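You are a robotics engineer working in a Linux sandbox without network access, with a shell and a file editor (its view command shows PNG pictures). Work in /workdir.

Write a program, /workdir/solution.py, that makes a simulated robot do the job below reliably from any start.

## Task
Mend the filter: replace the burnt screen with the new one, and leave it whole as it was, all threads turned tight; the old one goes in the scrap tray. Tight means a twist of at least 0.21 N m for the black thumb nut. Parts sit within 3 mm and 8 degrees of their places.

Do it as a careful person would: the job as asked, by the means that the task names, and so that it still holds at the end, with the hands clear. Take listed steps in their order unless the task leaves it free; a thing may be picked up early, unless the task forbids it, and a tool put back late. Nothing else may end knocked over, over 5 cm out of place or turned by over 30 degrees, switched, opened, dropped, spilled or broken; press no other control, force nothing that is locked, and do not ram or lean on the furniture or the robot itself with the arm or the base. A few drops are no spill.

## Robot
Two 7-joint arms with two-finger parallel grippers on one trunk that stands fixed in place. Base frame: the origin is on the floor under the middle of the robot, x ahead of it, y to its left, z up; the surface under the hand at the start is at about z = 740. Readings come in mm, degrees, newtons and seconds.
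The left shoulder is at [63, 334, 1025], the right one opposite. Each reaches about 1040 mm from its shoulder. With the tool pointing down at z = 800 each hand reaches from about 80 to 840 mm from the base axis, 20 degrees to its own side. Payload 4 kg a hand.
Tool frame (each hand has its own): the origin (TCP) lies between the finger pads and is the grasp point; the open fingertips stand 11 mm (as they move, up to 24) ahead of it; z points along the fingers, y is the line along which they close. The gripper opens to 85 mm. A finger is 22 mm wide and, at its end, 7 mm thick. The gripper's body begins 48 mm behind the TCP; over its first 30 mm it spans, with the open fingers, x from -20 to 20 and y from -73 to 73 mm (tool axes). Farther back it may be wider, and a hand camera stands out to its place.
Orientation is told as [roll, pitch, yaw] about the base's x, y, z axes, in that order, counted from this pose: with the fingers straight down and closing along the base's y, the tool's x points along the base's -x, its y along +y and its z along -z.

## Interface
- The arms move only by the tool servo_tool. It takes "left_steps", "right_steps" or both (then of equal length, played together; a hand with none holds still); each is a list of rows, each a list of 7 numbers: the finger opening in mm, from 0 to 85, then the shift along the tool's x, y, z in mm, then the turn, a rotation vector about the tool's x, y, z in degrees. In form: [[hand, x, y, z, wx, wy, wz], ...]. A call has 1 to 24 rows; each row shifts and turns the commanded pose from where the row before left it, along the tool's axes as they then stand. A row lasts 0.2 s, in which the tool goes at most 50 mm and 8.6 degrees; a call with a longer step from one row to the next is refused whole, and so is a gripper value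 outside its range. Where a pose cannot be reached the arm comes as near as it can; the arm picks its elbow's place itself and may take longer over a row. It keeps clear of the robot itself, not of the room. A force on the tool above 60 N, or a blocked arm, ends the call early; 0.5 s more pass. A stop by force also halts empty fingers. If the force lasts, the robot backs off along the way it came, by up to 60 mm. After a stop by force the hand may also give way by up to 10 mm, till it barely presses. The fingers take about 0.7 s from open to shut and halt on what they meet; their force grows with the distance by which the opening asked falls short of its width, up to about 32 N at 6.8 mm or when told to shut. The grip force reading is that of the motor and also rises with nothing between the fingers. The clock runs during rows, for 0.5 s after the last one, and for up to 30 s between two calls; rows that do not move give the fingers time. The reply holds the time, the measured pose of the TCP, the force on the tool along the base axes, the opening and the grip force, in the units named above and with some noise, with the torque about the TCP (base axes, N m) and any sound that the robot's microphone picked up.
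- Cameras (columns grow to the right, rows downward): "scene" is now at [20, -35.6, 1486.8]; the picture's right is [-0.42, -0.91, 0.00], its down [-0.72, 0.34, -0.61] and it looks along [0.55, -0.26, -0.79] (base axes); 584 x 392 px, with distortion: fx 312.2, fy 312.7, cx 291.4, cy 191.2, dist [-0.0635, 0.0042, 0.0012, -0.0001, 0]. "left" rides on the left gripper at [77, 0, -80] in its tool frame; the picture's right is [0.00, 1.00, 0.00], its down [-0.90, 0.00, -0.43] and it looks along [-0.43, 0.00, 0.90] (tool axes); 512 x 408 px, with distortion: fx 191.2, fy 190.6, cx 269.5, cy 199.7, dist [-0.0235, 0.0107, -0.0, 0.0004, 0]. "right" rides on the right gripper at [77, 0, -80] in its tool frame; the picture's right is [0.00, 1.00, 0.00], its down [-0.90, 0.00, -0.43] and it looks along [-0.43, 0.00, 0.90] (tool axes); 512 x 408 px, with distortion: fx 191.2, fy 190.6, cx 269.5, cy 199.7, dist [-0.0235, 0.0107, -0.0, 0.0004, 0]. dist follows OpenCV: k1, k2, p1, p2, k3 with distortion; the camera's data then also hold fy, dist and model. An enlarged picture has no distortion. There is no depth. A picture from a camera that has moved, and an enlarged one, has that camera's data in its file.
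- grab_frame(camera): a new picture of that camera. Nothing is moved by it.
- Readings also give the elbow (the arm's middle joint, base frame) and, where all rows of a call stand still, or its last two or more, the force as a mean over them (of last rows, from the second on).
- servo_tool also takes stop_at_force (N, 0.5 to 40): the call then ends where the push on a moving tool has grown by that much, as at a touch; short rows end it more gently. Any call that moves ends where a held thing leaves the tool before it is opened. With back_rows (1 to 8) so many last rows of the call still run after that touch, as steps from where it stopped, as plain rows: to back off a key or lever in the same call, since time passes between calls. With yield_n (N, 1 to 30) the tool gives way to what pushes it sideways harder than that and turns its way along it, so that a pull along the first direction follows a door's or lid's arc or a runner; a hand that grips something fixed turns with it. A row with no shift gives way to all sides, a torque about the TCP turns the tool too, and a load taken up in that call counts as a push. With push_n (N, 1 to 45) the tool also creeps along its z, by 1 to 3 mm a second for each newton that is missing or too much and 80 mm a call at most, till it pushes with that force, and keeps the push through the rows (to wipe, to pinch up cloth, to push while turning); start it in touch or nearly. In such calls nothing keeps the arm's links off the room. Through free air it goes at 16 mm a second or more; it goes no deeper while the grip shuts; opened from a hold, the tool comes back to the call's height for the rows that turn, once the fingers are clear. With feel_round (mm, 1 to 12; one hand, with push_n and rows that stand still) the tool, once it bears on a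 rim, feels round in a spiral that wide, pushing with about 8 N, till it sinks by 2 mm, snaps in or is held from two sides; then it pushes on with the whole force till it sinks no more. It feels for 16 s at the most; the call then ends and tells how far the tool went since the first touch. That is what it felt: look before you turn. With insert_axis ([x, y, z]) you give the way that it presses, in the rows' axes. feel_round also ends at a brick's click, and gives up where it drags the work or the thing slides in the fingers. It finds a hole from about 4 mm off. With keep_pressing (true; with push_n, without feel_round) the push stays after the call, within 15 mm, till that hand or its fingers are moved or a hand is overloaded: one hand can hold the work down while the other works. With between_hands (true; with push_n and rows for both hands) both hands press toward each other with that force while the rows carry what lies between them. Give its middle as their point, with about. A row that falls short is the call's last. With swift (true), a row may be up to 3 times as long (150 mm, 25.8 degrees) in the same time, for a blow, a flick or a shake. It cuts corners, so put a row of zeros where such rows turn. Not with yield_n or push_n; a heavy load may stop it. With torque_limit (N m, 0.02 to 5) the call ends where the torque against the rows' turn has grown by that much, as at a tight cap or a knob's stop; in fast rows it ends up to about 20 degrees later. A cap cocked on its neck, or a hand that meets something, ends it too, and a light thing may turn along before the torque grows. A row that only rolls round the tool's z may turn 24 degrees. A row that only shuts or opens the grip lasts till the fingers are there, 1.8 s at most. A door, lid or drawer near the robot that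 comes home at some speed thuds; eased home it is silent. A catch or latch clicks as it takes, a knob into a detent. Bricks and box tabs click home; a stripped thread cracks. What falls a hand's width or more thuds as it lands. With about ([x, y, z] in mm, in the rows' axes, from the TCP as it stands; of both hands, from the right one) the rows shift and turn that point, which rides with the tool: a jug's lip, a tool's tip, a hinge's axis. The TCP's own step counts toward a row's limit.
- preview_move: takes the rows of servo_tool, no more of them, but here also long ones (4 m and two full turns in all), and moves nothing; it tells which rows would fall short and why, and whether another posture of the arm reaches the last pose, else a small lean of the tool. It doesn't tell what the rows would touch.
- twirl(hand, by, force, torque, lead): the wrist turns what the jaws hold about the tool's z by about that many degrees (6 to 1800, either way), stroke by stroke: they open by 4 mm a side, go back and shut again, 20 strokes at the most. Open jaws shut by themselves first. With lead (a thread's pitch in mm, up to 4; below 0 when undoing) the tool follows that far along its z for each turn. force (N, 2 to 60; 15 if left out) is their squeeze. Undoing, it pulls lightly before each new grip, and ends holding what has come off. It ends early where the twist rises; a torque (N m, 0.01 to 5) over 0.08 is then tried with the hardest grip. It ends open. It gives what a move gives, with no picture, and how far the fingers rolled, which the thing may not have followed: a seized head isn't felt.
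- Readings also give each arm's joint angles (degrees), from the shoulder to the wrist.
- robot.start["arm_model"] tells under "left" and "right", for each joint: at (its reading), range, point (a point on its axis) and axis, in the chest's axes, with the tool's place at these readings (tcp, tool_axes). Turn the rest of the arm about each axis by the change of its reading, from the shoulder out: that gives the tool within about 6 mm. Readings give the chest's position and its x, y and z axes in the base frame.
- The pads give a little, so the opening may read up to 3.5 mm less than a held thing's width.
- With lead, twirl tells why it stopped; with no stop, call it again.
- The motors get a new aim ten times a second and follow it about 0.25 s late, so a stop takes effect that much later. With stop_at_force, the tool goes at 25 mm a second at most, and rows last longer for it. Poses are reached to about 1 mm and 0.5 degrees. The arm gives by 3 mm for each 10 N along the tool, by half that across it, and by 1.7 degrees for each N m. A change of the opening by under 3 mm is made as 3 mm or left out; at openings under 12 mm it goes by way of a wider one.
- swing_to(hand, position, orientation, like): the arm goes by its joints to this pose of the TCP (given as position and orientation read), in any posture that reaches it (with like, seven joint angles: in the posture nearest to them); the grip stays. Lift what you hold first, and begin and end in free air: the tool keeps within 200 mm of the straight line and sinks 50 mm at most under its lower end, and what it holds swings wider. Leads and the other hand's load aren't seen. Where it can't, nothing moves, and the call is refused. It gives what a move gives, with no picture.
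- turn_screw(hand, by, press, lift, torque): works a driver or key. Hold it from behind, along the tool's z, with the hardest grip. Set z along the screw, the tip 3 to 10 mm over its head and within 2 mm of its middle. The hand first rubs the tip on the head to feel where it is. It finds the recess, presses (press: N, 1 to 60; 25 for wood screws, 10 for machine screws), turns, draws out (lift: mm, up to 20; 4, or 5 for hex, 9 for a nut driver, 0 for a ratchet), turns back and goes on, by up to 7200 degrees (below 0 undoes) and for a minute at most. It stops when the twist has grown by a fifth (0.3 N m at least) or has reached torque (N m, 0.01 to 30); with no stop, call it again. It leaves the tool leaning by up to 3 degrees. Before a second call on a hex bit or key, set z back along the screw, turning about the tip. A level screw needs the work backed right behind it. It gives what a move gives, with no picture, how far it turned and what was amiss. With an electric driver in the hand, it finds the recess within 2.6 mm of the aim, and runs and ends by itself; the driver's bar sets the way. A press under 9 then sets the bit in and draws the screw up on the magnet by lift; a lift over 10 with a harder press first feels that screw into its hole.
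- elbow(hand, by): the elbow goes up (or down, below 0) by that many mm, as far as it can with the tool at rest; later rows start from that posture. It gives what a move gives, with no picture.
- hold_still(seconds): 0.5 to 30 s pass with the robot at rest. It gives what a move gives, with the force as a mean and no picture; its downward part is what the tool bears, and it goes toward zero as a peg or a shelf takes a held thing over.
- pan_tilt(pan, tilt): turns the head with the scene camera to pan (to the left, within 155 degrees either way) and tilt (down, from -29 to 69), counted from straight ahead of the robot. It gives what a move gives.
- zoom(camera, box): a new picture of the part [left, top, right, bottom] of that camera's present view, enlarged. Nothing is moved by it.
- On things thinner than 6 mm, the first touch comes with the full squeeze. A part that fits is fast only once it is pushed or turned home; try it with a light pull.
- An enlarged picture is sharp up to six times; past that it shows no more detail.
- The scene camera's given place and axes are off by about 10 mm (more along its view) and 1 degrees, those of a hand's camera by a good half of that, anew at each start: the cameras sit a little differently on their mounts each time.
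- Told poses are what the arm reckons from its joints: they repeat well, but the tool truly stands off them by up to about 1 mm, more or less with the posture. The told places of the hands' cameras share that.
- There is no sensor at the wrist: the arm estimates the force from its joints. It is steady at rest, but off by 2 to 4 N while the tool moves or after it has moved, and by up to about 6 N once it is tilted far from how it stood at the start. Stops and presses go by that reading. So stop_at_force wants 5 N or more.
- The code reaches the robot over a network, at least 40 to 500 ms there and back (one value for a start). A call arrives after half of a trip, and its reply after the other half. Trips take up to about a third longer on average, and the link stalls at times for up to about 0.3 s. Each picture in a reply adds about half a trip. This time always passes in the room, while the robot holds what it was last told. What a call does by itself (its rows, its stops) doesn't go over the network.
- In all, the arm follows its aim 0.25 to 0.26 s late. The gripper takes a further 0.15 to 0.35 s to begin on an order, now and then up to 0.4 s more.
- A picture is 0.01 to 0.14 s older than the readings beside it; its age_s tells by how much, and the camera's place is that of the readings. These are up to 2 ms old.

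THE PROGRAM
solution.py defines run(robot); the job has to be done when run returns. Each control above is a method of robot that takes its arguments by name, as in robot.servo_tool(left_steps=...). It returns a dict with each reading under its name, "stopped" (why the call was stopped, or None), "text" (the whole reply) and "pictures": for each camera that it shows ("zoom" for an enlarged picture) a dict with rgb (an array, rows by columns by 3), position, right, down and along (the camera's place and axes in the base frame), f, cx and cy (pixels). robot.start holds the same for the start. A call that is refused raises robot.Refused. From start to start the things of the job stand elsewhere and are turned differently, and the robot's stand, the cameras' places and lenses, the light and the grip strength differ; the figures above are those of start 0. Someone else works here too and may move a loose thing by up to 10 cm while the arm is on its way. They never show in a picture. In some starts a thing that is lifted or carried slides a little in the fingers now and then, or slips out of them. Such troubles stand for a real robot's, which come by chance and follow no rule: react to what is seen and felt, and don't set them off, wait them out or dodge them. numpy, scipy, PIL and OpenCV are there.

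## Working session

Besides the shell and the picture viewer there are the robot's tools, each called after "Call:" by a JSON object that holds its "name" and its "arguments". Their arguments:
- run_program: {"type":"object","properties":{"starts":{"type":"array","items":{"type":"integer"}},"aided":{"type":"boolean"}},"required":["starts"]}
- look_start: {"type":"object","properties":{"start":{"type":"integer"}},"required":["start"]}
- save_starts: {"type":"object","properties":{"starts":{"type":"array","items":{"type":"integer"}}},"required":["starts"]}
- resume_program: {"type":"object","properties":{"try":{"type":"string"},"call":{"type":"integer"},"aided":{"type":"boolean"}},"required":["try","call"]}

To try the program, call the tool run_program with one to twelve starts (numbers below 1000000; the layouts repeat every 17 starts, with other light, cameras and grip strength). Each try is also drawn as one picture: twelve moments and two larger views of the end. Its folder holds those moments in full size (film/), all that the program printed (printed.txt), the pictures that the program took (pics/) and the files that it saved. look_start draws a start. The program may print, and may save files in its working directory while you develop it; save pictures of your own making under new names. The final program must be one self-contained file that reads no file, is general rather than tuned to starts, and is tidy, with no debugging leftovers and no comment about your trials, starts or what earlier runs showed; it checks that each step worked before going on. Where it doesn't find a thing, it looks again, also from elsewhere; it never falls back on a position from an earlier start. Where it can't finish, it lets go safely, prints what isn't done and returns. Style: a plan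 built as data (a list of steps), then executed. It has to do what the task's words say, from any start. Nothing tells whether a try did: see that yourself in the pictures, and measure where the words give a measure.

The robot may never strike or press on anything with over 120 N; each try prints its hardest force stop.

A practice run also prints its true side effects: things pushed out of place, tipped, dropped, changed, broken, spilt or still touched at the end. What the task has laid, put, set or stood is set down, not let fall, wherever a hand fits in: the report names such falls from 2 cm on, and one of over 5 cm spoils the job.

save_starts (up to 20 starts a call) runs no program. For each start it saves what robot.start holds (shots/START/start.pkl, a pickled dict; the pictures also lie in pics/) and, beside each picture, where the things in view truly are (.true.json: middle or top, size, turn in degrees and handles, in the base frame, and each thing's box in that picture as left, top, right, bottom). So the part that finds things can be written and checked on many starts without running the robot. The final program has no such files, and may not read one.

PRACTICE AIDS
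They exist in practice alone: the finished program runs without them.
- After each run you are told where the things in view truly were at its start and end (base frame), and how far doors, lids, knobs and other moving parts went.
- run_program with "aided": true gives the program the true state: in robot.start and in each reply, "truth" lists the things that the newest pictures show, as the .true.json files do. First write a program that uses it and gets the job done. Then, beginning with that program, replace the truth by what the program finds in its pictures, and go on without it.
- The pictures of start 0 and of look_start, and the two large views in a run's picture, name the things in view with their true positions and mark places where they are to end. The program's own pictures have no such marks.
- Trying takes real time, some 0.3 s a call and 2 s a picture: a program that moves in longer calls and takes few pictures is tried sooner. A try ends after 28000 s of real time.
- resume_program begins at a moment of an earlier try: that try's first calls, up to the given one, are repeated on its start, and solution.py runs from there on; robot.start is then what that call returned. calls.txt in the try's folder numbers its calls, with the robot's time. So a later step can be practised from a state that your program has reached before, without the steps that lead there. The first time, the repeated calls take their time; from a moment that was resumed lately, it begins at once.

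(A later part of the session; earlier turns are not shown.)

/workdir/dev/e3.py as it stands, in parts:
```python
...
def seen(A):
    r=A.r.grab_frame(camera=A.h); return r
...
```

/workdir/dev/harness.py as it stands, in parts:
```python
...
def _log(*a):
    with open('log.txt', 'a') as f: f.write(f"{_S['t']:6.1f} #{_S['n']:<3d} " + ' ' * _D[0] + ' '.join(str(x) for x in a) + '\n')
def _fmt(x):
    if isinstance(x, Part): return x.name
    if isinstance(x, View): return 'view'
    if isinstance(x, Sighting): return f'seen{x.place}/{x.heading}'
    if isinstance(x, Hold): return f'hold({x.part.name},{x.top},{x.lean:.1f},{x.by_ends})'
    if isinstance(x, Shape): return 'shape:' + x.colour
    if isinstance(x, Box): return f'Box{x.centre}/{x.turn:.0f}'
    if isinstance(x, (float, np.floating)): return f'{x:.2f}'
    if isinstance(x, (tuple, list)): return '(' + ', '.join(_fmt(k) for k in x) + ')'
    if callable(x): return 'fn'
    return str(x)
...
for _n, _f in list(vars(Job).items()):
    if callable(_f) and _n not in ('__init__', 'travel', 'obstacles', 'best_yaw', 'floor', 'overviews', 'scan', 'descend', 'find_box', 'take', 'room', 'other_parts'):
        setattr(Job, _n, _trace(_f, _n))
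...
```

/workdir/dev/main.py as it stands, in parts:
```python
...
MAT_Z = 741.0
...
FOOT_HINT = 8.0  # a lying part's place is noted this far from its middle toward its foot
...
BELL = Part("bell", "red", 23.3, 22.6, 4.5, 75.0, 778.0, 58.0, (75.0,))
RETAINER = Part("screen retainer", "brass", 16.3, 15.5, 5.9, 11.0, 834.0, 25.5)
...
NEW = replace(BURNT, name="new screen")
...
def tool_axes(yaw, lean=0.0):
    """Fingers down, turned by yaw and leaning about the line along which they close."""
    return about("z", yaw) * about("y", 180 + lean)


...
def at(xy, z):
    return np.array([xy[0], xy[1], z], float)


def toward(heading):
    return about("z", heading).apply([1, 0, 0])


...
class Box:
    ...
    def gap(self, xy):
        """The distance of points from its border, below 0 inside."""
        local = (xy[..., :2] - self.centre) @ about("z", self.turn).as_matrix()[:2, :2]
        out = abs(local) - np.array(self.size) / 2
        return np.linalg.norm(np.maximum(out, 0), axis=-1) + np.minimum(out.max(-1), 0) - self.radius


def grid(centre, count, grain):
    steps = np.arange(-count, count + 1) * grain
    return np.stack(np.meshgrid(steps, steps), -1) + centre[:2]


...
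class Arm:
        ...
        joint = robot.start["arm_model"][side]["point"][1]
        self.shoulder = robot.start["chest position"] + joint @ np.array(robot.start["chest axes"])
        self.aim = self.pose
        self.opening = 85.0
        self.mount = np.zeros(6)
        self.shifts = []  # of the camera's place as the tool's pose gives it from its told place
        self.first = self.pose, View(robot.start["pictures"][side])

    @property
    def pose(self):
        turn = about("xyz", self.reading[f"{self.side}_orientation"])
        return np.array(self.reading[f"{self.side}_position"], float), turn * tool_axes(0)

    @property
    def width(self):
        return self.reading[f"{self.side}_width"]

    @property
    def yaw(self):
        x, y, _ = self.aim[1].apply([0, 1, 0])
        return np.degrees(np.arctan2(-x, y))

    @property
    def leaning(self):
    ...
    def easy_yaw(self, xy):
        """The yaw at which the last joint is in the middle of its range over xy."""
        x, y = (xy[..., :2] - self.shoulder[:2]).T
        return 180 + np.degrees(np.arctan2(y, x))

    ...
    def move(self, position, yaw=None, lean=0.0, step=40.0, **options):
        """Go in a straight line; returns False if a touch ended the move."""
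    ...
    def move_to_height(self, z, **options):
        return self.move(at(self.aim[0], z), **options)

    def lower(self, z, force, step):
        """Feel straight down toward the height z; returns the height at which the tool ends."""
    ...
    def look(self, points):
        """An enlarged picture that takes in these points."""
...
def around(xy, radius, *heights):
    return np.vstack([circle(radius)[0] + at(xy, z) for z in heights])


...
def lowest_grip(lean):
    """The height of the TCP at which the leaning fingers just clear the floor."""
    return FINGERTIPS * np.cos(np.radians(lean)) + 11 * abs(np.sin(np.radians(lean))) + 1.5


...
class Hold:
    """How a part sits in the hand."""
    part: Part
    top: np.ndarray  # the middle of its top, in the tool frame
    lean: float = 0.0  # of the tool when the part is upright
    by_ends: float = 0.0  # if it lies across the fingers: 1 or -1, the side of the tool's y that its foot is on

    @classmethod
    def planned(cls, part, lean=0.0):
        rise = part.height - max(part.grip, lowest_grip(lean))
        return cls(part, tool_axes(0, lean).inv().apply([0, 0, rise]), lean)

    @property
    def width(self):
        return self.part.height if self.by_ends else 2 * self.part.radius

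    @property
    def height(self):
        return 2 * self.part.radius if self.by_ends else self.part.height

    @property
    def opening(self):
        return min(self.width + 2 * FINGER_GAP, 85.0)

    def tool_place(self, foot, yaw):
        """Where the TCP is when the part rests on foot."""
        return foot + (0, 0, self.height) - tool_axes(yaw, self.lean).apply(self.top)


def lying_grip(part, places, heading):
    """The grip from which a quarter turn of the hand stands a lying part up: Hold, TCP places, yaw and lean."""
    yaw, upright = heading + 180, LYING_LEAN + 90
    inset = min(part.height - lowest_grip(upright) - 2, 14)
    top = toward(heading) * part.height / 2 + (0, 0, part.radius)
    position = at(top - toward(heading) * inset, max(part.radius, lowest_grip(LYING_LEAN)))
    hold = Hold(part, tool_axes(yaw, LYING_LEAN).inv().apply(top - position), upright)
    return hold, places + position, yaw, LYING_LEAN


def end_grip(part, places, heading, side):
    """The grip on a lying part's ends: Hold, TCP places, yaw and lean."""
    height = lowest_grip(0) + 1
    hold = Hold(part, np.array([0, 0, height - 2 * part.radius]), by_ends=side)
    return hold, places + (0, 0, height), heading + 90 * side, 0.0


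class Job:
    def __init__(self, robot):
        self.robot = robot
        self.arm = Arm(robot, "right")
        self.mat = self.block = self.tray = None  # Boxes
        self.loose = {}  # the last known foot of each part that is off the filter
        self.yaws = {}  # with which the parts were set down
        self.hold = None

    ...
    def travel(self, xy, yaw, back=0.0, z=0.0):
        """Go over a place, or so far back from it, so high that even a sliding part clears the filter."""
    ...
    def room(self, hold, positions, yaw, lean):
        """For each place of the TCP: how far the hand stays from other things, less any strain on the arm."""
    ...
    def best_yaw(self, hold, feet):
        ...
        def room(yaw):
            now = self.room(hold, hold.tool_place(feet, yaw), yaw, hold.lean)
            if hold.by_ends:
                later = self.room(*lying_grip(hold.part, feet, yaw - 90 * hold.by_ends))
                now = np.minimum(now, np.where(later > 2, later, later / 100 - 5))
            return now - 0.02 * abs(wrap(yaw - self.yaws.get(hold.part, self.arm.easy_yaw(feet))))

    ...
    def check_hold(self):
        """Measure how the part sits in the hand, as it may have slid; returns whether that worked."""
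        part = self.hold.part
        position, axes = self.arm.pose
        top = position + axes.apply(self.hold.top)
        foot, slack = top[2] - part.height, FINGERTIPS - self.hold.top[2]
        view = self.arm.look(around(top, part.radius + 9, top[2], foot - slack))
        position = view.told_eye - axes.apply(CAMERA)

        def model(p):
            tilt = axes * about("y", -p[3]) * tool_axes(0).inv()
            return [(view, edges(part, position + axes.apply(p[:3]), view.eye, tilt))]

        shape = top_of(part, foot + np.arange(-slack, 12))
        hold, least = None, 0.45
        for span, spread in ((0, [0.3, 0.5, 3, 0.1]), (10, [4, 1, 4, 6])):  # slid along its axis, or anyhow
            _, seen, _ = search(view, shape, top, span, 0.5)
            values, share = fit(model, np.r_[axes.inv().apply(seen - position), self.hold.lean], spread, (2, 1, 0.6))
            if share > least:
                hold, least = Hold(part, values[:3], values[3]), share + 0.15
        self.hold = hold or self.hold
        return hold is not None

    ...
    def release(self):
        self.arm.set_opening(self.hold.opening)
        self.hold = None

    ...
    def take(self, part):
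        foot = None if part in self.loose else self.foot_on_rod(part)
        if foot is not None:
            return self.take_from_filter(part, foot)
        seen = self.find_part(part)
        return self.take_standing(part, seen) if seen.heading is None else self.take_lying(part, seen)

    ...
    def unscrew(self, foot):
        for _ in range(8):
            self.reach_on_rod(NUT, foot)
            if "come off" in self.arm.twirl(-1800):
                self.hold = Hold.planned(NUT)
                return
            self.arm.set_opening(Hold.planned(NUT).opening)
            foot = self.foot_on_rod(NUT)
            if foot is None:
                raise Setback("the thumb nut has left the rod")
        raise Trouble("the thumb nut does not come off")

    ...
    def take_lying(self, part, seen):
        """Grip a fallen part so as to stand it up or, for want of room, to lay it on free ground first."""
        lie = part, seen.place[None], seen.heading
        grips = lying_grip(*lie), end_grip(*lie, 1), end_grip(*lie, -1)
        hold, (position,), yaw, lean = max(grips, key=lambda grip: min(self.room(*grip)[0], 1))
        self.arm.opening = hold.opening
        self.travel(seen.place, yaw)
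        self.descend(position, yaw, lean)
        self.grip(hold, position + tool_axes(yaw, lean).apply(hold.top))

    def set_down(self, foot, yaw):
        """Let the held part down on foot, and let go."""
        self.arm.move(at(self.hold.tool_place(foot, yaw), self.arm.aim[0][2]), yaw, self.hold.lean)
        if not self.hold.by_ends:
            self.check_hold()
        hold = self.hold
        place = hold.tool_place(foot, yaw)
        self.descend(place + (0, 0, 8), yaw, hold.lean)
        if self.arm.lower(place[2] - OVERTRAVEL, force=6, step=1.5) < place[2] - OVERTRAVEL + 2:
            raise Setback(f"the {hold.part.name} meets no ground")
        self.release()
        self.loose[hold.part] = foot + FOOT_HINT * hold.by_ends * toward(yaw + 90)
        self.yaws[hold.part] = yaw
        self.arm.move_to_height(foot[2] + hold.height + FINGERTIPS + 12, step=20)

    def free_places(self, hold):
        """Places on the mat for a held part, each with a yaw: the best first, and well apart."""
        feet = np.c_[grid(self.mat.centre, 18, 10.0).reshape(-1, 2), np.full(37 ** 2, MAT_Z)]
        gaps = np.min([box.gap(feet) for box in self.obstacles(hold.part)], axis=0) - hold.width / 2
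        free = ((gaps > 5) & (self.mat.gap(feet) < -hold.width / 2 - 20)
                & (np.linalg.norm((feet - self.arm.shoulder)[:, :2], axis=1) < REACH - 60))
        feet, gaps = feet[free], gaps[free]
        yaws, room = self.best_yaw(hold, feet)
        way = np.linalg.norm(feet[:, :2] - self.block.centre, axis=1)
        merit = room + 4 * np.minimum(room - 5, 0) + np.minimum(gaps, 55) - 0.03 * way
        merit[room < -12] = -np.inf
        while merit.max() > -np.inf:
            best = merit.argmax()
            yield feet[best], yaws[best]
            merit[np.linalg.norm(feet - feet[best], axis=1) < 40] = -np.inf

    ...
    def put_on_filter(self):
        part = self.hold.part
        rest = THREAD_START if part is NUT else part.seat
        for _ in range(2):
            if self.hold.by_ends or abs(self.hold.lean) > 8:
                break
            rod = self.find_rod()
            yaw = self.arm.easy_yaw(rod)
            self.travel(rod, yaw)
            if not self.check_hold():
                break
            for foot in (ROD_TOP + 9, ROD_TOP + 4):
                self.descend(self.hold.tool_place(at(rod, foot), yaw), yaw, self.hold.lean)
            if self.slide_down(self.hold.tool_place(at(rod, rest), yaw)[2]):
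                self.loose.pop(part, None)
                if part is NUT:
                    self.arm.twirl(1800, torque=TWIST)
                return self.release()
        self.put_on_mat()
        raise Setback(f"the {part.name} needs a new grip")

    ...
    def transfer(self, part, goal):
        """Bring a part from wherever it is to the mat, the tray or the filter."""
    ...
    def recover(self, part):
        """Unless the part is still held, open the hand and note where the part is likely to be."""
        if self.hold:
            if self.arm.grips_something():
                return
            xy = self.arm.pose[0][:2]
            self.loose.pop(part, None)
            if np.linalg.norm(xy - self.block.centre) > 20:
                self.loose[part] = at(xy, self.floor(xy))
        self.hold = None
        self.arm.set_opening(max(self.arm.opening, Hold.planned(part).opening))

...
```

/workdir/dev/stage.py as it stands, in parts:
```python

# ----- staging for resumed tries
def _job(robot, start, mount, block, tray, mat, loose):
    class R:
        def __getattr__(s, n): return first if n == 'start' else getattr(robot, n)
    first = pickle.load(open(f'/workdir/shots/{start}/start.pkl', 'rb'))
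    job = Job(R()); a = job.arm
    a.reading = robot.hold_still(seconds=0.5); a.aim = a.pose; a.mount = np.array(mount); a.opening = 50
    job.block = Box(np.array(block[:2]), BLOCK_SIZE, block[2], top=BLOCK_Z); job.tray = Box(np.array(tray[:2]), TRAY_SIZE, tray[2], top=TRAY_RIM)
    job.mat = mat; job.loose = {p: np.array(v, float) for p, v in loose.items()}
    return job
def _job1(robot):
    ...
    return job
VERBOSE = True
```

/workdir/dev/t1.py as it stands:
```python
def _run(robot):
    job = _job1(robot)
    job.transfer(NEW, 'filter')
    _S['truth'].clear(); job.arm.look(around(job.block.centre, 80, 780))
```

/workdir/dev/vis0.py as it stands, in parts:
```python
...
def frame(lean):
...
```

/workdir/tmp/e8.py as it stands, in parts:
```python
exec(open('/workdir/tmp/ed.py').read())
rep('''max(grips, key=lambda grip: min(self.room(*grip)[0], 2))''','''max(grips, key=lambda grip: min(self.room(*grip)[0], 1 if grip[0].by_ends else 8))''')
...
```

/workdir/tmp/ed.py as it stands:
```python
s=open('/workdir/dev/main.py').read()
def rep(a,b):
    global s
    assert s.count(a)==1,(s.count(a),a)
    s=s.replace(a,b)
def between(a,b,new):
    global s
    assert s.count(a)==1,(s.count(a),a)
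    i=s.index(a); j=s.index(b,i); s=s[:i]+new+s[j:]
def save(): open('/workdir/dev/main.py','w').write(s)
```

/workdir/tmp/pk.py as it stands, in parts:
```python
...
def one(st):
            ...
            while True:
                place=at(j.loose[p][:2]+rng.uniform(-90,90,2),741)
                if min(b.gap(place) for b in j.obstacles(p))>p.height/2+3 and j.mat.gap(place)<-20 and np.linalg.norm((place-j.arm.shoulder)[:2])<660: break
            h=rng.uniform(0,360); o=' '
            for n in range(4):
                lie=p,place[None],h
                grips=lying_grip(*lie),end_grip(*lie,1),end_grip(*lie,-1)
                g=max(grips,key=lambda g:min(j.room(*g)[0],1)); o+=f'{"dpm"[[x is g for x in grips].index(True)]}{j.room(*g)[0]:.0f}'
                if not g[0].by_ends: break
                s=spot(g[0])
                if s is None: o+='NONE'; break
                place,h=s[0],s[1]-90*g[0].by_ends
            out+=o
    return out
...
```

Call:
{"name": "resume_program", "arguments": {"try": "011_start1", "call": 126, "aided": true}}

```text
start 1: the program ran to its end; ended at 549 s after 90 calls; force stops 0; side effects: gf base is still touched; picture: runs/019_start1/film.png
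truly, at the start (base frame, mm): glue filter base middle [716.0, -238.0, 804.0], turned -105.0 degrees; new screen middle [673.0, -42.0, 766.0], turned -82.0 degrees; filter bell middle [716.0, -238.0, 815.0], turned -105.0 degrees; black thumb nut middle [716.0, -238.0, 862.0], turned -105.0 degrees; scrap tray top [579.0, -256.0, 745.0], turned -93.0 degrees; yellow port cap middle [535.0, -375.0, 749.0], turned -90.0 degrees; yellow port cap middle [535.0, -430.0, 749.0], turned -90.0 degrees; yellow port cap middle [590.0, -375.0, 749.0], turned -90.0 degrees; yellow port cap middle [590.0, -430.0, 749.0], turned -90.0 degrees; scrap tray middle [579.0, -256.0, 756.0], turned -93.0 degrees; tub middle [590.0, 170.0, 765.0], turned -90.0 degrees; glue manifold middle [715.0, -405.0, 763.0], turned 180.0 degrees; towel middle [806.0, 153.0, 758.0], its own corners [[789.0, 156.0, 741.0], [780.0, 84.0, 743.0], [758.0, 94.0, 749.0], [826.0, 267.0, 741.0]], 24% lying open
truly, at the end (base frame, mm): glue filter base middle [716.0, -238.0, 804.0], turned -105.0 degrees; new screen middle [733.0, -131.0, 756.0], turned 4.0 degrees; screen retainer middle [581.0, -155.0, 746.0], turned -38.0 degrees; filter bell middle [561.0, -76.0, 778.0], turned -98.0 degrees; black thumb nut middle [640.0, -126.0, 750.0], turned -128.0 degrees; burnt screen middle [579.0, -255.0, 770.0], turned -68.0 degrees; scrap tray top [579.0, -256.0, 745.0], turned -93.0 degrees; scrap tray middle [579.0, -256.0, 756.0], turned -93.0 degrees; glue manifold middle [715.0, -405.0, 763.0], turned 180.0 degrees; yellow port cap middle [590.0, -375.0, 749.0], turned -90.0 degrees; towel middle [806.0, 153.0, 758.0], its own corners [[789.0, 156.0, 741.0], [780.0, 84.0, 743.0], [758.0, 94.0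, 749.0], [826.0, 267.0, 741.0]], 24% lying open; test record slip middle [525.0, 440.0, 881.0], its own corners [[475.0, 474.0, 880.0], [475.0, 406.0, 881.0], [575.0, 406.0, 880.0], [575.0, 474.0, 880.0]], 100% lying open; yellow port cap middle [535.0, -375.0, 749.0], turned -90.0 degrees; yellow port cap middle [590.0, -430.0, 749.0], turned -90.0 degrees; test record slip middle [529.0, 512.0, 881.0], its own corners [[479.0, 546.0, 880.0], [479.0, 478.0, 880.0], [579.0, 478.0, 880.0], [579.0, 546.0, 880.0]], 100% lying open; tub middle [590.0, 170.0, 765.0], turned -90.0 degrees
Traceback (most recent call last):
  File "solution.py", line 1131, in run
    try: _run(_Proxy(robot))
         ~~~~^^^^^^^^^^^^^^^
  File "solution.py", line 1154, in _run
    job.transfer(NEW, 'filter')
    ~~~~~~~~~~~~^^^^^^^^^^^^^^^
  File "solution.py", line 1085, in w
    try: r = fn(*a, **k)
             ~~^^^^^^^^^
  File "solution.py", line 997, in transfer
    raise Trouble(f"the {part.name} could not be brought to the {goal}")
<run_path>.Trouble: the new screen could not be brought to the filter
```

```bash
cd /workdir && sed 's/servo_tool {}//; s/F \[[^]]*\] w [0-9.]*//; s/  */ /g; s/j \[.*E \[[^]]*\]//' runs/019_start1/log.txt | grep -v "< search\|< fit" | cut -c1-130 | sed -n '20,150p'
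```

```text
 418.3 #20 < find_part -> seen[ 679.7 -137.47 741. ]/273.71046582438794
 418.3 #20 > take_lying new screen, seen[ 679.7 -137.47 741. ]/273.71046582438794
 419.9 #21 . [679.1, -137.7, 905.3] [-0.1, 0.3, -176.2]  
 420.9 #22 . [679.0, -137.4, 905.6] [-0.1, 0.3, -176.3]  
 427.1 #23 . servo_tool {'stop_at_force': 9} [679.6, -137.3, 768.1] [-0.3, -0.2, -176.3]  
 427.1 #23 > grip hold(new screen,[ 0. 0. -3.3],0.0,-1), [ 679.7 -137.47 770.8 ]
 429.0 #24 . [679.7, -137.4, 768.5] [-0.2, -0.1, -176.3]  
 429.0 #24 < hold [-0.01 0. -2.3 ]
 429.0 #24 > put_on_filter 
 429.0 #24 > put_on_mat 
 429.0 #24 > free_places hold(new screen,[-0.01 0. -2.3 ],0.0,-1)
 429.0 #24 < free_places -> <generator object Job.free_places at 0x7f51f874ccc0>
 430.6 #25 . [679.6, -137.3, 867.7] [0.2, -0.2, -176.2]  stopped in row 5 (right hand): the held thing left the tool; the commande
 430.6 #25 ! put_on_mat Setback the fingers are empty
 430.6 #25 ! put_on_filter Setback the fingers are empty
 430.6 #25 > recover new screen
 432.2 #26 . hold_still {'seconds': 1.0} [679.6, -137.3, 868.0] [0.2, -0.1, -176.2]  
 433.6 #27 . [679.6, -137.3, 868.0] [0.2, -0.1, -176.2]  
 433.6 #27 > find_part new screen
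 433.6 #27 > sight new screen, [ 679.6 -137.3]
 434.8 #28 . [680.0, -137.8, 905.3] [0.2, -0.1, -176.3]  
 436.2 #29 . [635.9, -125.3, 904.9] [0.0, -0.1, 165.0]  
 436.2 #30 T new [733.0, -131.0, 756.0] yaw 4.0 tilt 90 foot 737.0
 437.5 #31 . [679.2, -138.0, 904.4] [0.0, -0.2, 165.0]  
 439.0 #33 . [635.4, -125.6, 904.8] [0.0, 0.0, 165.0]  
 441.0 #35 . [674.4, -155.4, 1040.1] [-0.1, 0.0, 180.0]  
 441.0 #36 > sight new screen, [ 598. -154.5]
 444.0 #37 . [587.1, -198.4, 905.5] [0.3, 0.3, -105.0]  
 445.3 #39 . [598.6, -154.2, 904.1] [0.2, -0.2, -105.1]  
 446.7 #41 . [586.5, -198.2, 905.8] [-0.1, 0.1, -105.1]  
 446.7 #42 > sight new screen, [ 732. -129.5]
 448.8 #43 . [720.8, -172.4, 904.4] [-0.2, 0.0, -105.1]  
 448.8 #44 < sight -> seen[ 733.02 -132.33 741. ]/94.24321029882063
 448.8 #44 < find_part -> seen[ 733.02 -132.33 741. ]/94.24321029882063
 448.8 #44 > take_lying new screen, seen[ 733.02 -132.33 741. ]/94.24321029882063
 451.5 #45 . [732.2, -132.2, 904.3] [0.2, 0.0, -175.7]  
 452.5 #46 . [732.3, -132.3, 904.6] [0.2, 0.0, -175.6]  
 458.3 #47 . servo_tool {'stop_at_force': 9} [733.1, -132.4, 785.6] [0.3, 0.0, -175.6]  TOUCH 
 458.3 #47 ! take_lying Setback something is in the hand's way
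 458.3 #47 > recover new screen
 459.1 #48 . [733.1, -132.4, 785.7] [0.2, 0.0, -175.6]  
 459.1 #48 > find_part new screen
 459.1 #48 > sight new screen, [ 733.61 -140.31]
 460.9 #49 . [732.0, -134.2, 905.0] [0.2, 0.0, -175.6]  
 463.7 #50 . [722.1, -184.0, 905.1] [-0.2, 0.1, -105.3]  
 463.7 #51 < sight -> seen[ 733. -132.27 741. ]/94.1558826869303
 463.7 #51 < find_part -> seen[ 733. -132.27 741. ]/94.1558826869303
 463.7 #51 > take_lying new screen, seen[ 733. -132.27 741. ]/94.1558826869303
 466.4 #52 . [731.8, -132.3, 904.6] [-0.3, 0.0, -176.1]  
 467.4 #53 . [731.9, -132.6, 905.3] [-0.4, 0.1, -176.1]  
 473.3 #54 . servo_tool {'stop_at_force': 9} [733.3, -131.6, 785.2] [0.0, 0.0, -175.7]  TOUCH 
 473.3 #54 ! take_lying Setback something is in the hand's way
 473.3 #54 > recover new screen
 474.1 #55 . [733.3, -131.7, 785.3] [-0.1, 0.0, -175.7]  
 474.1 #55 > find_part new screen
 474.1 #55 > sight new screen, [ 733.58 -140.25]
 475.9 #56 . [731.8, -133.2, 905.1] [0.0, 0.0, -175.8]  
 478.5 #57 . [721.4, -184.2, 904.4] [0.2, 0.0, -105.0]  
 478.5 #58 < sight -> seen[ 733.09 -132.25 741. ]/94.2107087695143
 478.5 #58 < find_part -> seen[ 733.09 -132.25 741. ]/94.2107087695143
 478.5 #58 > take_lying new screen, seen[ 733.09 -132.25 741. ]/94.2107087695143
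 481.2 #59 . [732.5, -132.5, 905.4] [-0.3, -0.2, -176.0]  
 482.2 #60 . [732.1, -132.6, 904.9] [0.3, 0.1, -176.0]  
 488.2 #61 . servo_tool {'stop_at_force': 9} [732.8, -131.1, 784.6] [-0.1, 0.1, -175.5]  TOUCH 
 488.2 #61 ! take_lying Setback something is in the hand's way
 488.2 #61 > recover new screen
 489.0 #62 . [732.7, -131.7, 784.9] [-0.2, 0.2, -175.5]  
 489.0 #62 > find_part new screen
 489.0 #62 > sight new screen, [ 733.68 -140.23]
 490.8 #63 . [731.9, -132.3, 904.8] [-0.1, 0.2, -175.5]  
 493.4 #64 . [722.2, -184.5, 905.5] [-0.3, 0.1, -105.5]  
 493.4 #65 < sight -> seen[ 732.73 -131.96 741. ]/94.2009868668726
 493.4 #65 < find_part -> seen[ 732.73 -131.96 741. ]/94.2009868668726
 493.4 #65 > take_lying new screen, seen[ 732.73 -131.96 741. ]/94.2009868668726
 496.1 #66 . [732.0, -132.2, 904.5] [0.3, 0.0, -175.9]  
 497.1 #67 . [732.2, -132.4, 905.5] [0.3, 0.0, -175.8]  
 503.3 #68 . servo_tool {'stop_at_force': 9} [732.8, -130.6, 780.0] [0.1, 0.3, -175.8]  TOUCH 
 503.3 #68 ! take_lying Setback something is in the hand's way
 503.3 #68 > recover new screen
 504.1 #69 . [732.7, -131.6, 780.7] [-0.2, -0.2, -175.9]  
 504.1 #69 > find_part new screen
 504.1 #69 > sight new screen, [ 733.31 -139.94]
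 506.0 #70 . [732.4, -131.8, 905.7] [-0.1, -0.2, -175.9]  
 508.6 #71 . [722.3, -184.8, 905.8] [-0.2, 0.1, -105.0]  
 508.6 #72 < sight -> seen[ 732.96 -132.05 741. ]/94.2362942072004
 508.6 #72 < find_part -> seen[ 732.96 -132.05 741. ]/94.2362942072004
 508.6 #72 > take_lying new screen, seen[ 732.96 -132.05 741. ]/94.2362942072004
 511.4 #73 . [732.4, -132.5, 906.0] [0.0, -0.3, -175.7]  
 512.4 #74 . [732.4, -132.8, 906.1] [0.0, -0.2, -175.6]  
 518.4 #75 . servo_tool {'stop_at_force': 9} [733.5, -131.1, 783.8] [0.0, -0.1, -175.6]  TOUCH 
 518.4 #75 ! take_lying Setback something is in the hand's way
 518.4 #75 > recover new screen
 519.2 #76 . [733.4, -132.3, 784.1] [0.0, 0.0, -175.6]  
 519.2 #76 > find_part new screen
 519.2 #76 > sight new screen, [ 733.55 -140.02]
 521.0 #77 . [731.0, -133.3, 905.0] [0.0, -0.1, -175.7]  
 523.5 #78 . [721.1, -183.9, 905.2] [0.2, 0.1, -105.1]  
 523.5 #79 < sight -> seen[ 732.76 -132.29 741. ]/94.2449715736124
 523.5 #79 < find_part -> seen[ 732.76 -132.29 741. ]/94.2449715736124
 523.5 #79 > take_lying new screen, seen[ 732.76 -132.29 741. ]/94.2449715736124
 526.3 #80 . [731.4, -132.8, 905.4] [0.0, 0.1, -175.8]  
 527.3 #81 . [731.4, -133.0, 905.6] [0.0, 0.1, -175.7]  
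 533.3 #82 . servo_tool {'stop_at_force': 9} [732.7, -131.0, 784.1] [0.0, 0.4, -175.8]  TOUCH 
 533.3 #82 ! take_lying Setback something is in the hand's way
 533.3 #82 > recover new screen
 534.1 #83 . [732.9, -132.5, 785.0] [-0.2, -0.1, -175.8]  
 534.1 #83 > find_part new screen
 534.1 #83 > sight new screen, [ 733.35 -140.27]
 535.9 #84 . [733.6, -132.7, 905.1] [-0.2, -0.1, -175.8]  
 538.4 #85 . [722.2, -184.6, 905.6] [0.0, -0.2, -105.3]  
 538.4 #86 < sight -> seen[ 732.85 -132.04 741. ]/94.21517449987842
 538.4 #86 < find_part -> seen[ 732.85 -132.04 741. ]/94.21517449987842
 538.4 #86 > take_lying new screen, seen[ 732.85 -132.04 741. ]/94.21517449987842
 541.2 #87 . [732.2, -132.3, 905.3] [-0.3, -0.2, -175.6]  
 542.2 #88 . [732.3, -132.4, 905.2] [-0.3, -0.3, -175.6]  
 548.1 #89 . servo_tool {'stop_at_force': 9} [733.0, -131.7, 785.4] [-0.1, 0.1, -175.5]  TOUCH 
 548.1 #89 ! take_lying Setback something is in the hand's way
 548.1 #89 > recover new screen
 548.9 #90 . [732.6, -132.2, 785.5] [-0.1, 0.1, -175.5]  
 548.9 #90 ! transfer Trouble the new screen could not be brought to the filter
 548.9 #90 Traceback (most recent call last):
 File "solution.py", line 1131, in run
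 try: _run(_Proxy(robot))
 ~~~~^^^^^^^^^^^^^^^
 File "solution.py", line 1154, in _run
 job.transfer(NEW, 'filter')
 ~~~~~~~~~~~~^^^^^^^^^^^^^^^
 File "solution.py", line 1085, in w
 try: r = fn(*a, **k)
 ~~^^^^^^^^^
 File "solution.py", line 997, in transfer
```

```bash
cd /workdir && python - <<'EOF'
exec(open('/workdir/tmp/ed.py').read())
rep('''    by_ends: float = 0.0  # if it lies across the fingers: 1 or -1, the side of the tool's y that its foot is on
''','''    lie: float = None  # if it is carried on its side: the heading of its axis, counted from the tool's yaw
''')
rep('''    @property
    def width(self):
        return self.part.height if self.by_ends else 2 * self.part.radius
''','''    @property
    def lying(self):
        return self.lie is not None

    @property
    def width(self):
        return self.part.height if self.lying and self.lie % 180 else 2 * self.part.radius
''')
rep('''2 * self.part.radius if self.by_ends else self.part.height''','''2 * self.part.radius if self.lying else self.part.height''')
between('def end_grip(','class Job:','''def shifting_grip(part, places, heading, lie):
    """A grip from above on a lying part's flanks or ends: Hold, TCP places, yaw and lean."""
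    height = lowest_grip(0) + 1
    hold = Hold(part, np.array([0, 0, height - 2 * part.radius]), lie=lie)
    return hold, places + (0, 0, height), heading - lie, 0.0


''')
s=s.replace('lying_grip','righting_grip')
rep('''            if hold.by_ends:
                later = self.room(*righting_grip(hold.part, feet, yaw - 90 * hold.by_ends))''','''            if hold.lying:
                later = self.room(*righting_grip(hold.part, feet, yaw + hold.lie))''')
between('''        lie = part, seen.place[None], seen.heading''','''        hold, (position,), yaw, lean = max(''','''        fallen = part, seen.place[None], seen.heading
        grips = [righting_grip(*fallen)] + [shifting_grip(*fallen, lie) for lie in (180, 270, 0, 90)]
''')
rep('''        if not self.hold.by_ends:
            self.check_hold()''','''        if not self.hold.lying:
            self.check_hold()''')
rep('''foot + FOOT_HINT * hold.by_ends * toward(yaw + 90)''','''foot - FOOT_HINT * toward(yaw + hold.lie) if hold.lying else foot''')
rep('''if self.hold.by_ends or abs''','''if self.hold.lying or abs''')
rep('''- hold.width / 2
        free = ((gaps > 5) & (self.mat.gap(feet) < -hold.width / 2 - 20)''','''- size
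        free = ((gaps > 5) & (self.mat.gap(feet) < -size - 20)''')
rep('''        feet = np.c_[grid(self.mat.centre, 18, 10.0).reshape(-1, 2), np.full(37 ** 2, MAT_Z)]
''','''        size = hold.part.height / 2 if hold.lying else hold.part.radius
        feet = np.insert(grid(self.mat.centre, 18, 10.0).reshape(-1, 2), 2, MAT_Z, axis=1)
''')
assert 'by_ends' not in s
save()
EOF
sed -i 's/x.by_ends/x.lie/' dev/harness.py; sed -i "s/'room', 'other_parts'/'room', 'other_parts', 'free_places'/" dev/harness.py
sed -i 's/lying_grip/righting_grip/g; s/grips=righting_grip(\*lie),end_grip(\*lie,1),end_grip(\*lie,-1)/grips=[righting_grip(*lie)]+[shifting_grip(*lie,l) for l in (180,270,0,90)]/; s/"dpm"/"dfpgm"/; s/if not g\[0\].by_ends/if not g[0].lying/; s/s\[1\]-90\*g\[0\].by_ends/s[1]+g[0].lie/' tmp/pk.py; python tmp/pk.py; cat dev/main.py dev/harness.py dev/stage.py dev/t1.py > solution.py
```

```text
0 park 25 25 25 | new stand 8 d-46: p8d17 m-0d4 g-3d17 f17d17 | bel stand 10 d-44: f19d18 g-2d9 f21d18 f-14d18
1 park 25 25 17 | new stand 6 d-52: m1d1 f8d8 g2d8 f16d8 | bel stand 25 d-53: f5d17 f25d17 d25 p25d17
2 park 25 25 25 | new stand 13 d-75: m5d11 f19d11 p8d11 f3d11 | bel stand 25 d-71: f8d25 f25d25 p21d25 p2d25
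3 park 25 25 25 | new stand 11 d-63: f2d9 f25d9 d8 g24d13 | bel stand 9 d-64: p25d25 p20d25 f25d25 d5
4 park 25 25 25 | new stand 6 d-70: f13d10 f25d10 p25d14 g4d9 | bel stand 24 d-55: f-4d16 f12d16 f25d16 m19d7
5 park 25 25 25 | new stand 8 d-86: f20d7 f11d7 p12d7 p-4d7 | bel stand 10 d-54: f9d21 m15d4 f18d21 f3d21
6 park 25 25 20 | new stand 8 d-72: f8d7 p0d9 p17d9 g2d7 | bel stand 9 d-32: d9 f2d9 d14 g10d9
7 park 25 25 23 | new stand 6 d-60: f25d20 p13p7p7p7 p23p7p7p7 f25d20 | bel stand 21 d-91: p7d13 f9d13 f25d13 f11d13
8 park 25 25 25 | new stand 9 d-47: f15d25 p6d25 f25d25 p13d25 | bel stand 11 d-43: m11d12 g-1d12 f-4d12 f6d12
9 park 25 25 22 | new stand 11 d-48: p2d3 f15d11 f16d11 f-0d11 | bel stand 6 d-58: m-0d7 f14d25 f25d25 g25d25
10 park 25 25 25 | new stand 12 d-83: g-9d11 f2d11 f10d11 g2d11 | bel stand 13 d-48: f12d25 p8d25 p20d25 f25d25
11 park 25 25 25 | new stand 14 d-49: p1d5 p9d5 f24d9 p25d5 | bel stand 23 d-55: f25d25 f10d25 f25d25 p8d25
12 park 25 25 25 | new stand 9 d-65: f6d11 m-3d8 f-1d11 f2d11 | bel stand 24 d-62: f25d13 p-2d13 g3d13 f-1d13
13 park 25 25 25 | new stand 11 d-46: p-9d11 f25d11 f25d11 m25d7 | bel stand 21 d-51: g25d25 f22d25 m8d13 m22d13
14 park 25 25 25 | new stand 9 d-53: g10d16 p22d14 p14d14 g25d16 | bel stand 25 d-35: f25d12 f19d12 g7d12 f16d12
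15 park 25 25 25 | new stand 15 d-29: g4d15 f10d15 f25d15 d10 | bel stand 17 d-54: m-4d5 p24d3 f-4d9 f5d9
16 park 25 25 25 | new stand 7 d-61: d5 f-0d14 f7d14 p12d14 | bel stand 25 d-43: f25d22 f2d22 g-5d22 p2d25
```

Call:
{"name": "resume_program", "arguments": {"try": "019_start1", "call": 154, "aided": true}}

```text
start 1: the program ran to its end; ended at 668 s after 129 calls; force stops 0; side effects: none; picture: runs/020_start1/film.png
truly, at the start (base frame, mm): glue filter base middle [716.0, -238.0, 804.0], turned -105.0 degrees; new screen middle [673.0, -42.0, 766.0], turned -82.0 degrees; filter bell middle [716.0, -238.0, 815.0], turned -105.0 degrees; black thumb nut middle [716.0, -238.0, 862.0], turned -105.0 degrees; scrap tray top [579.0, -256.0, 745.0], turned -93.0 degrees; yellow port cap middle [535.0, -375.0, 749.0], turned -90.0 degrees; yellow port cap middle [535.0, -430.0, 749.0], turned -90.0 degrees; yellow port cap middle [590.0, -375.0, 749.0], turned -90.0 degrees; yellow port cap middle [590.0, -430.0, 749.0], turned -90.0 degrees; scrap tray middle [579.0, -256.0, 756.0], turned -93.0 degrees; tub middle [590.0, 170.0, 765.0], turned -90.0 degrees; glue manifold middle [715.0, -405.0, 763.0], turned 180.0 degrees; towel middle [806.0, 153.0, 758.0], its own corners [[789.0, 156.0, 741.0], [780.0, 84.0, 743.0], [758.0, 94.0, 749.0], [826.0, 267.0, 741.0]], 24% lying open
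truly, at the end (base frame, mm): glue filter base middle [716.0, -238.0, 804.0], turned -105.0 degrees; new screen middle [715.0, -239.0, 809.0], turned -6.0 degrees; screen retainer middle [581.0, -155.0, 746.0], turned -38.0 degrees; filter bell middle [561.0, -76.0, 778.0], turned -98.0 degrees; black thumb nut middle [640.0, -126.0, 750.0], turned -128.0 degrees; burnt screen middle [579.0, -255.0, 770.0], turned -68.0 degrees; scrap tray top [579.0, -256.0, 745.0], turned -93.0 degrees; scrap tray middle [579.0, -256.0, 756.0], turned -93.0 degrees; glue manifold middle [715.0, -405.0, 763.0], turned 180.0 degrees; yellow port cap middle [590.0, -375.0, 749.0], turned -90.0 degrees; yellow port cap middle [535.0, -375.0, 749.0], turned -90.0 degrees; yellow port cap middle [590.0, -430.0, 749.0], turned -90.0 degrees; test record slip middle [525.0, 440.0, 881.0], its own corners [[475.0, 474.0, 880.0], [475.0, 406.0, 881.0], [575.0, 406.0, 880.0], [575.0, 474.0, 880.0]], 100% lying open; yellow port cap middle [535.0, -430.0, 749.0], turned -90.0 degrees; test record slip middle [529.0, 512.0, 881.0], its own corners [[479.0, 546.0, 880.0], [479.0, 478.0, 880.0], [579.0, 478.0, 880.0], [579.0, 546.0, 880.0]], 100% lying open; rubber stamp middle [640.0, 455.0, 918.0], turned -90.0 degrees
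```

```bash
cd /workdir && sed 's/servo_tool {}//; s/F \[[^]]*\] w [0-9.]*//; s/  */ /g; s/j \[.*E \[/E[/' runs/020_start1/log.txt | grep -v "< search\|< fit\|sight\|> release\|> put_on" | grep -v "^ *[0-9.]* #[0-9]* \. \[[0-9., -]* \(90[345]\|94[345]\|10[34].\)\.[0-9]\] \[-\?0.., -\?0" | cut -c1-130 | sed -n '4,110p'
```

```text
 438.5 #3 > transfer new screen, filter
 438.5 #3 > find_part new screen
 454.8 #19 < find_part -> seen[ 675.4 -140.36 741. ]/274.44259593481536
 454.8 #19 > take_lying new screen, seen[ 675.4 -140.36 741. ]/274.44259593481536
 463.6 #22 . servo_tool {'stop_at_force': 9} [675.8, -140.0, 766.8] [-0.3, 0.0, -175.3] E[407.9, -207.0, 1227.1] 
 463.6 #22 > grip hold(new screen,[ 0. 0. -3.3],0.0,90), [ 675.4 -140.36 770.8 ]
 465.5 #23 . [675.9, -140.1, 767.8] [-0.3, 0.0, -175.3] E[407.0, -206.8, 1227.9] 
 465.5 #23 < hold [-0.52 0. -3. ]
 471.1 #26 T new [650.0, 19.0, 932.0] yaw 90.0 tilt 90 foot 916.0
 471.1 #26 > set_down [650. -25.5 741. ], 90.00
 481.0 #29 . servo_tool {'stop_at_force': 9} [650.2, -26.2, 776.0] [-0.1, -0.1, 89.8] E[371.9, -113.2, 1205.0] 
 483.6 #30 . servo_tool {'stop_at_force': 6} [649.8, -26.0, 768.8] [-0.1, -0.1, 89.8] E[372.9, -112.0, 1202.1] TOUCH 
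 484.7 #31 . [649.8, -26.0, 768.8] [-0.1, -0.1, 89.8] E[372.9, -112.0, 1202.1] 
 485.9 #32 . [649.9, -26.0, 807.0] [-0.1, -0.1, 89.8] E[365.9, -117.0, 1220.0] 
 485.9 #32 ! put_on_filter Setback the new screen needs a new grip
 485.9 #32 > recover new screen
 486.7 #33 . [649.9, -26.0, 806.6] [-0.1, -0.1, 89.8] E[366.1, -117.0, 1219.0] 
 486.7 #33 > find_part new screen
 489.5 #36 T new [650.0, -36.0, 756.0] yaw 90.0 tilt 90 foot 735.0
 493.6 #38 < find_part -> seen[644.37 -36.78 741. ]/179.75825692000677
 493.6 #38 > take_lying new screen, seen[644.37 -36.78 741. ]/179.75825692000677
 503.5 #41 . servo_tool {'stop_at_force': 9} [644.4, -36.3, 766.9] [0.0, 0.2, -90.3] E[402.9, -181.1, 1217.9] 
 503.5 #41 > grip hold(new screen,[ 0. 0. -3.3],0.0,270), [644.37 -36.78 770.8 ]
 505.4 #42 . [644.6, -36.3, 767.8] [0.0, 0.2, -90.3] E[401.9, -180.9, 1218.0] 
 505.4 #42 < hold [-0.47 -0. -3. ]
 509.8 #45 T new [638.0, -108.0, 933.0] yaw 45.0 tilt 90 foot 912.0
 509.8 #45 > set_down [670. -75.5 741. ], 225.00
 519.6 #48 . servo_tool {'stop_at_force': 9} [670.8, -75.6, 775.8] [0.2, -0.1, -134.9] E[405.9, -184.1, 1215.0] 
 522.2 #49 . servo_tool {'stop_at_force': 6} [671.1, -75.1, 767.9] [0.2, -0.1, -134.9] E[407.1, -183.0, 1211.0] TOUCH 
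 523.4 #50 . [671.1, -75.1, 767.9] [0.2, -0.1, -134.9] E[407.1, -183.0, 1211.0] 
 524.5 #51 . [671.3, -75.5, 806.9] [0.2, -0.1, -134.9] E[399.1, -187.0, 1229.1] 
 524.5 #51 ! put_on_filter Setback the new screen needs a new grip
 524.5 #51 > recover new screen
 525.3 #52 . [671.2, -75.4, 806.5] [0.2, -0.1, -134.9] E[399.0, -187.1, 1227.9] 
 525.3 #52 > find_part new screen
 528.1 #55 T new [671.0, -75.0, 755.0] yaw 45.0 tilt 90 foot 734.0
 528.1 #55 < find_part -> seen[670.22 -75.71 741. ]/135.19277281598482
 528.1 #55 > take_lying new screen, seen[670.22 -75.71 741. ]/135.19277281598482
 532.8 #57 . [662.4, -67.6, 904.9] [-0.1, -22.0, -45.0] E[343.2, -167.1, 1290.0] 
 539.1 #58 . servo_tool {'stop_at_force': 9} [662.4, -68.6, 769.1] [-0.2, -22.0, -45.0] E[371.8, -139.9, 1234.1] 
 539.1 #58 > grip hold(new screen,[17.84 0. 6.78],68.0,None), [652.48 -58.09 755.9 ]
 540.5 #59 . [662.5, -68.3, 769.6] [-0.1, -22.0, -44.6] E[372.0, -140.9, 1234.0] 
 540.5 #59 < hold [18.39 0. 7.35]
 542.1 #60 . [662.4, -68.7, 873.8] [-0.1, -21.9, -44.6] E[349.1, -162.1, 1281.0] stopped in row 5 (right hand): the held thing lef
 542.1 #60 ! put_on_mat Setback the fingers are empty
 542.1 #60 ! put_on_filter Setback the fingers are empty
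 542.1 #60 > recover new screen
 543.7 #61 . hold_still {'seconds': 1.0} [662.5, -68.6, 873.8] [-0.1, -22.0, -44.6] E[349.1, -162.1, 1281.0] 
 545.0 #62 . [662.5, -68.6, 873.8] [-0.1, -22.0, -44.6] E[349.1, -162.1, 1281.0] 
 545.0 #62 > find_part new screen
 546.2 #63 . [662.4, -68.4, 905.2] [-0.1, -22.0, -44.6] E[342.1, -167.1, 1290.9] 
 550.8 #66 T new [670.0, -68.0, 756.0] yaw 41.0 tilt 90 foot 738.0
 550.8 #66 < find_part -> seen[669.29 -68.59 741. ]/310.8522697146958
 550.8 #66 > take_lying new screen, seen[669.29 -68.59 741. ]/310.8522697146958
 561.5 #69 . servo_tool {'stop_at_force': 9} [669.1, -68.8, 767.0] [0.0, -0.1, 130.9] E[391.0, -141.1, 1202.9] 
 561.5 #69 > grip hold(new screen,[ 0. 0. -3.3],0.0,180), [669.29 -68.59 770.8 ]
 563.3 #70 . [669.2, -68.8, 767.4] [0.0, -0.1, 130.9] E[390.9, -141.1, 1204.0] 
 563.3 #70 < hold [-0.11 -0. -3.4 ]
 570.1 #73 T new [680.0, -140.0, 934.0] yaw -180.0 tilt 90 foot 915.0 HELD [ 0.04 0.04 11.6 ]
 570.1 #73 > set_down [680. -95.5 741. ], 270.00
 580.0 #76 . servo_tool {'stop_at_force': 9} [680.3, -95.6, 775.3] [0.2, 0.1, -89.7] E[416.0, -209.0, 1214.0] 
 582.7 #77 . servo_tool {'stop_at_force': 6} [679.9, -95.2, 764.8] [0.2, 0.1, -89.7] E[418.0, -208.0, 1209.1] TOUCH 
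 583.9 #78 . [679.9, -95.2, 764.7] [0.2, 0.1, -89.7] E[418.0, -208.0, 1209.1] 
 585.2 #79 . [680.1, -95.3, 807.2] [0.2, 0.1, -89.7] E[409.1, -212.0, 1228.2] 
 585.2 #79 ! put_on_filter Setback the new screen needs a new grip
 585.2 #79 > recover new screen
 586.0 #80 . [680.1, -95.3, 806.8] [0.2, 0.1, -89.7] E[409.1, -211.0, 1227.9] 
 586.0 #80 > find_part new screen
 589.6 #83 T new [680.0, -95.0, 755.0] yaw -180.0 tilt 90 foot 737.0
 589.6 #83 < find_part -> seen[679.62 -95.78 741. ]/90.1554815286638
 589.6 #83 > take_lying new screen, seen[679.62 -95.78 741. ]/90.1554815286638
 593.1 #85 . [669.6, -90.5, 904.4] [-0.4, -22.0, -90.0] E[400.7, -133.1, 1174.0] 
 599.4 #86 . servo_tool {'stop_at_force': 9} [679.6, -84.6, 768.7] [0.0, -22.2, -90.2] E[414.1, -122.9, 1119.8] 
 599.4 #86 > grip hold(new screen,[17.84 -0. 6.78],68.0,None), [679.55 -70.78 755.9 ]
 600.7 #87 . [679.6, -84.6, 769.0] [0.1, -22.2, -90.2] E[414.1, -122.9, 1119.8] 
 600.7 #87 < hold [17.74 -0. 6.91]
 603.2 #88 . [659.7, -96.6, 945.2] [0.1, -22.2, -90.2] E[390.2, -138.1, 1202.0] 
 609.1 #91 T new [665.0, -73.0, 929.0] yaw -23.0 tilt 112 foot 902.0 HELD [-4.6 0.26 16.41]
 609.1 #91 > set_down [ 690. -115.5 741. ], 120.00
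 611.9 #92 . [683.6, -103.9, 945.4] [0.0, 67.8, 119.8] E[263.1, 21.0, 1138.1] 
 611.9 #92 > check_hold 
 611.9 #93 T new [691.0, -116.0, 934.0] yaw -45.0 tilt 180 foot 909.0 HELD [-5.2 -0.41 17.43]
 611.9 #93 < hold True [19.53 0.06 5.15] 68.0
 613.1 #94 . [684.4, -105.8, 944.6] [0.0, 67.7, 119.8] E[263.0, 20.1, 1138.9] 
 620.4 #95 . servo_tool {'stop_at_force': 9} [683.9, -105.5, 782.6] [1.0, 68.1, 121.1] E[280.0, 29.0, 1033.0] 
 622.6 #96 . servo_tool {'stop_at_force': 6} [684.0, -105.7, 776.6] [0.9, 68.1, 121.0] E[281.0, 27.9, 1028.0] TOUCH 
 623.8 #97 . [684.0, -105.7, 776.6] [0.9, 68.1, 121.0] E[281.0, 27.9, 1028.0] 
 625.2 #98 . [683.6, -105.8, 827.3] [0.8, 68.1, 121.0] E[273.0, 30.9, 1066.0] 
 625.2 #98 ! put_on_filter Setback the new screen needs a new grip
 625.2 #98 > recover new screen
 626.0 #99 . [683.6, -105.9, 827.0] [0.9, 68.1, 121.0] E[273.0, 30.9, 1066.0] 
 626.0 #99 > find_part new screen
 627.5 #100 . [683.5, -105.1, 905.1] [0.8, 68.1, 121.0] E[263.8, 26.0, 1117.0] 
 631.7 #103 T new [691.0, -118.0, 766.0] yaw -44.0 tilt 180 foot 741.0
 631.7 #103 < find_part -> seen[ 690.32 -117.08 741. ]/None
 631.7 #103 > take_standing new screen, seen[ 690.32 -117.08 741. ]/None
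 637.9 #106 . servo_tool {'stop_at_force': 9} [690.4, -117.6, 826.9] [-0.1, -0.1, 149.9] E[398.9, -188.0, 1230.0] 
 639.0 #108 . [690.6, -117.5, 827.2] [-0.1, -0.1, 149.9] E[398.9, -188.0, 1230.0] 
 641.4 #109 . servo_tool {'stop_at_force': 9} [690.3, -117.5, 787.2] [-0.1, -0.1, 149.9] E[406.0, -184.9, 1213.9] 
 641.4 #109 > grip hold(new screen,[-0. 0. -4.],0.0,None), [ 690.3 -117.11 790.03]
 642.8 #110 . [690.5, -117.0, 787.6] [0.2, 0.0, 149.9] E[407.1, -182.9, 1213.0] 
 642.8 #110 < hold [-0.12 0. -2.43]
 642.8 #110 > find_rod 
 642.8 #110 > find_filter 
 646.7 #113 T new [672.0, -244.0, 923.0] yaw -6.0 tilt 180 foot 898.0 HELD [ 1. -0.44 22.1 ]
 646.7 #114 T new [672.0, -244.0, 923.0] yaw -6.0 tilt 180 foot 898.0 HELD [ 1. -0.44 22.1 ]
 646.7 #114 < tip [ 715.38 -238.37] vs block [ 0.3 -0.02]
```

```bash
cd /workdir && python - <<'EOF'
exec(open('/workdir/tmp/ed.py').read())
rep('''    def tool_place(self, foot, yaw):
''','''    @property
    def foot(self):
        """Where the part's foot end is, in the tool frame."""
        down = -toward(self.lie) / 2 if self.lying else np.array([0, 0, -1])
        return self.top + tool_axes(0, self.lean).inv().apply(self.part.height * down)

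    def tool_place(self, foot, yaw):
''')
rep('''            xy = self.arm.pose[0][:2]
''','''            position, axes = self.arm.pose
            xy = (position + axes.apply(self.hold.foot))[:2]
''')
rep('''        for _ in range(8):
            try:
                if not self.hold:''','''        for _ in range(12):
            try:
                if not self.hold:''')
save()
EOF
cat > dev/t3.py <<'EOF'
def _run(robot):
    job = _job1(robot)
    job.loose.pop(NEW)
    job.transfer(RETAINER, 'filter')
    job.take(BELL)
    a = job.arm; xy = np.array([660., -70.]); yaw = a.easy_yaw(xy) - 25
    job.travel(xy, yaw); a.move(at(xy, 960), yaw, 62); a.move(at(xy, 830)); a.lower(760, 6, 1.5); job.release(); a.move_to_height(900)
    job.loose[BELL] = at(xy + 50 * toward(yaw + 180)[:2], 741)
    _log('#### toppled')
    job.transfer(BELL, 'filter')
    _S['truth'].clear(); job.arm.look(around(job.block.centre, 80, 780))
EOF
cat dev/main.py dev/harness.py dev/stage.py dev/t3.py > solution.py; tail -2 runs/020_start1/calls.txt
```

```text
282 667.6 s zoom
283 667.8 s zoom
```

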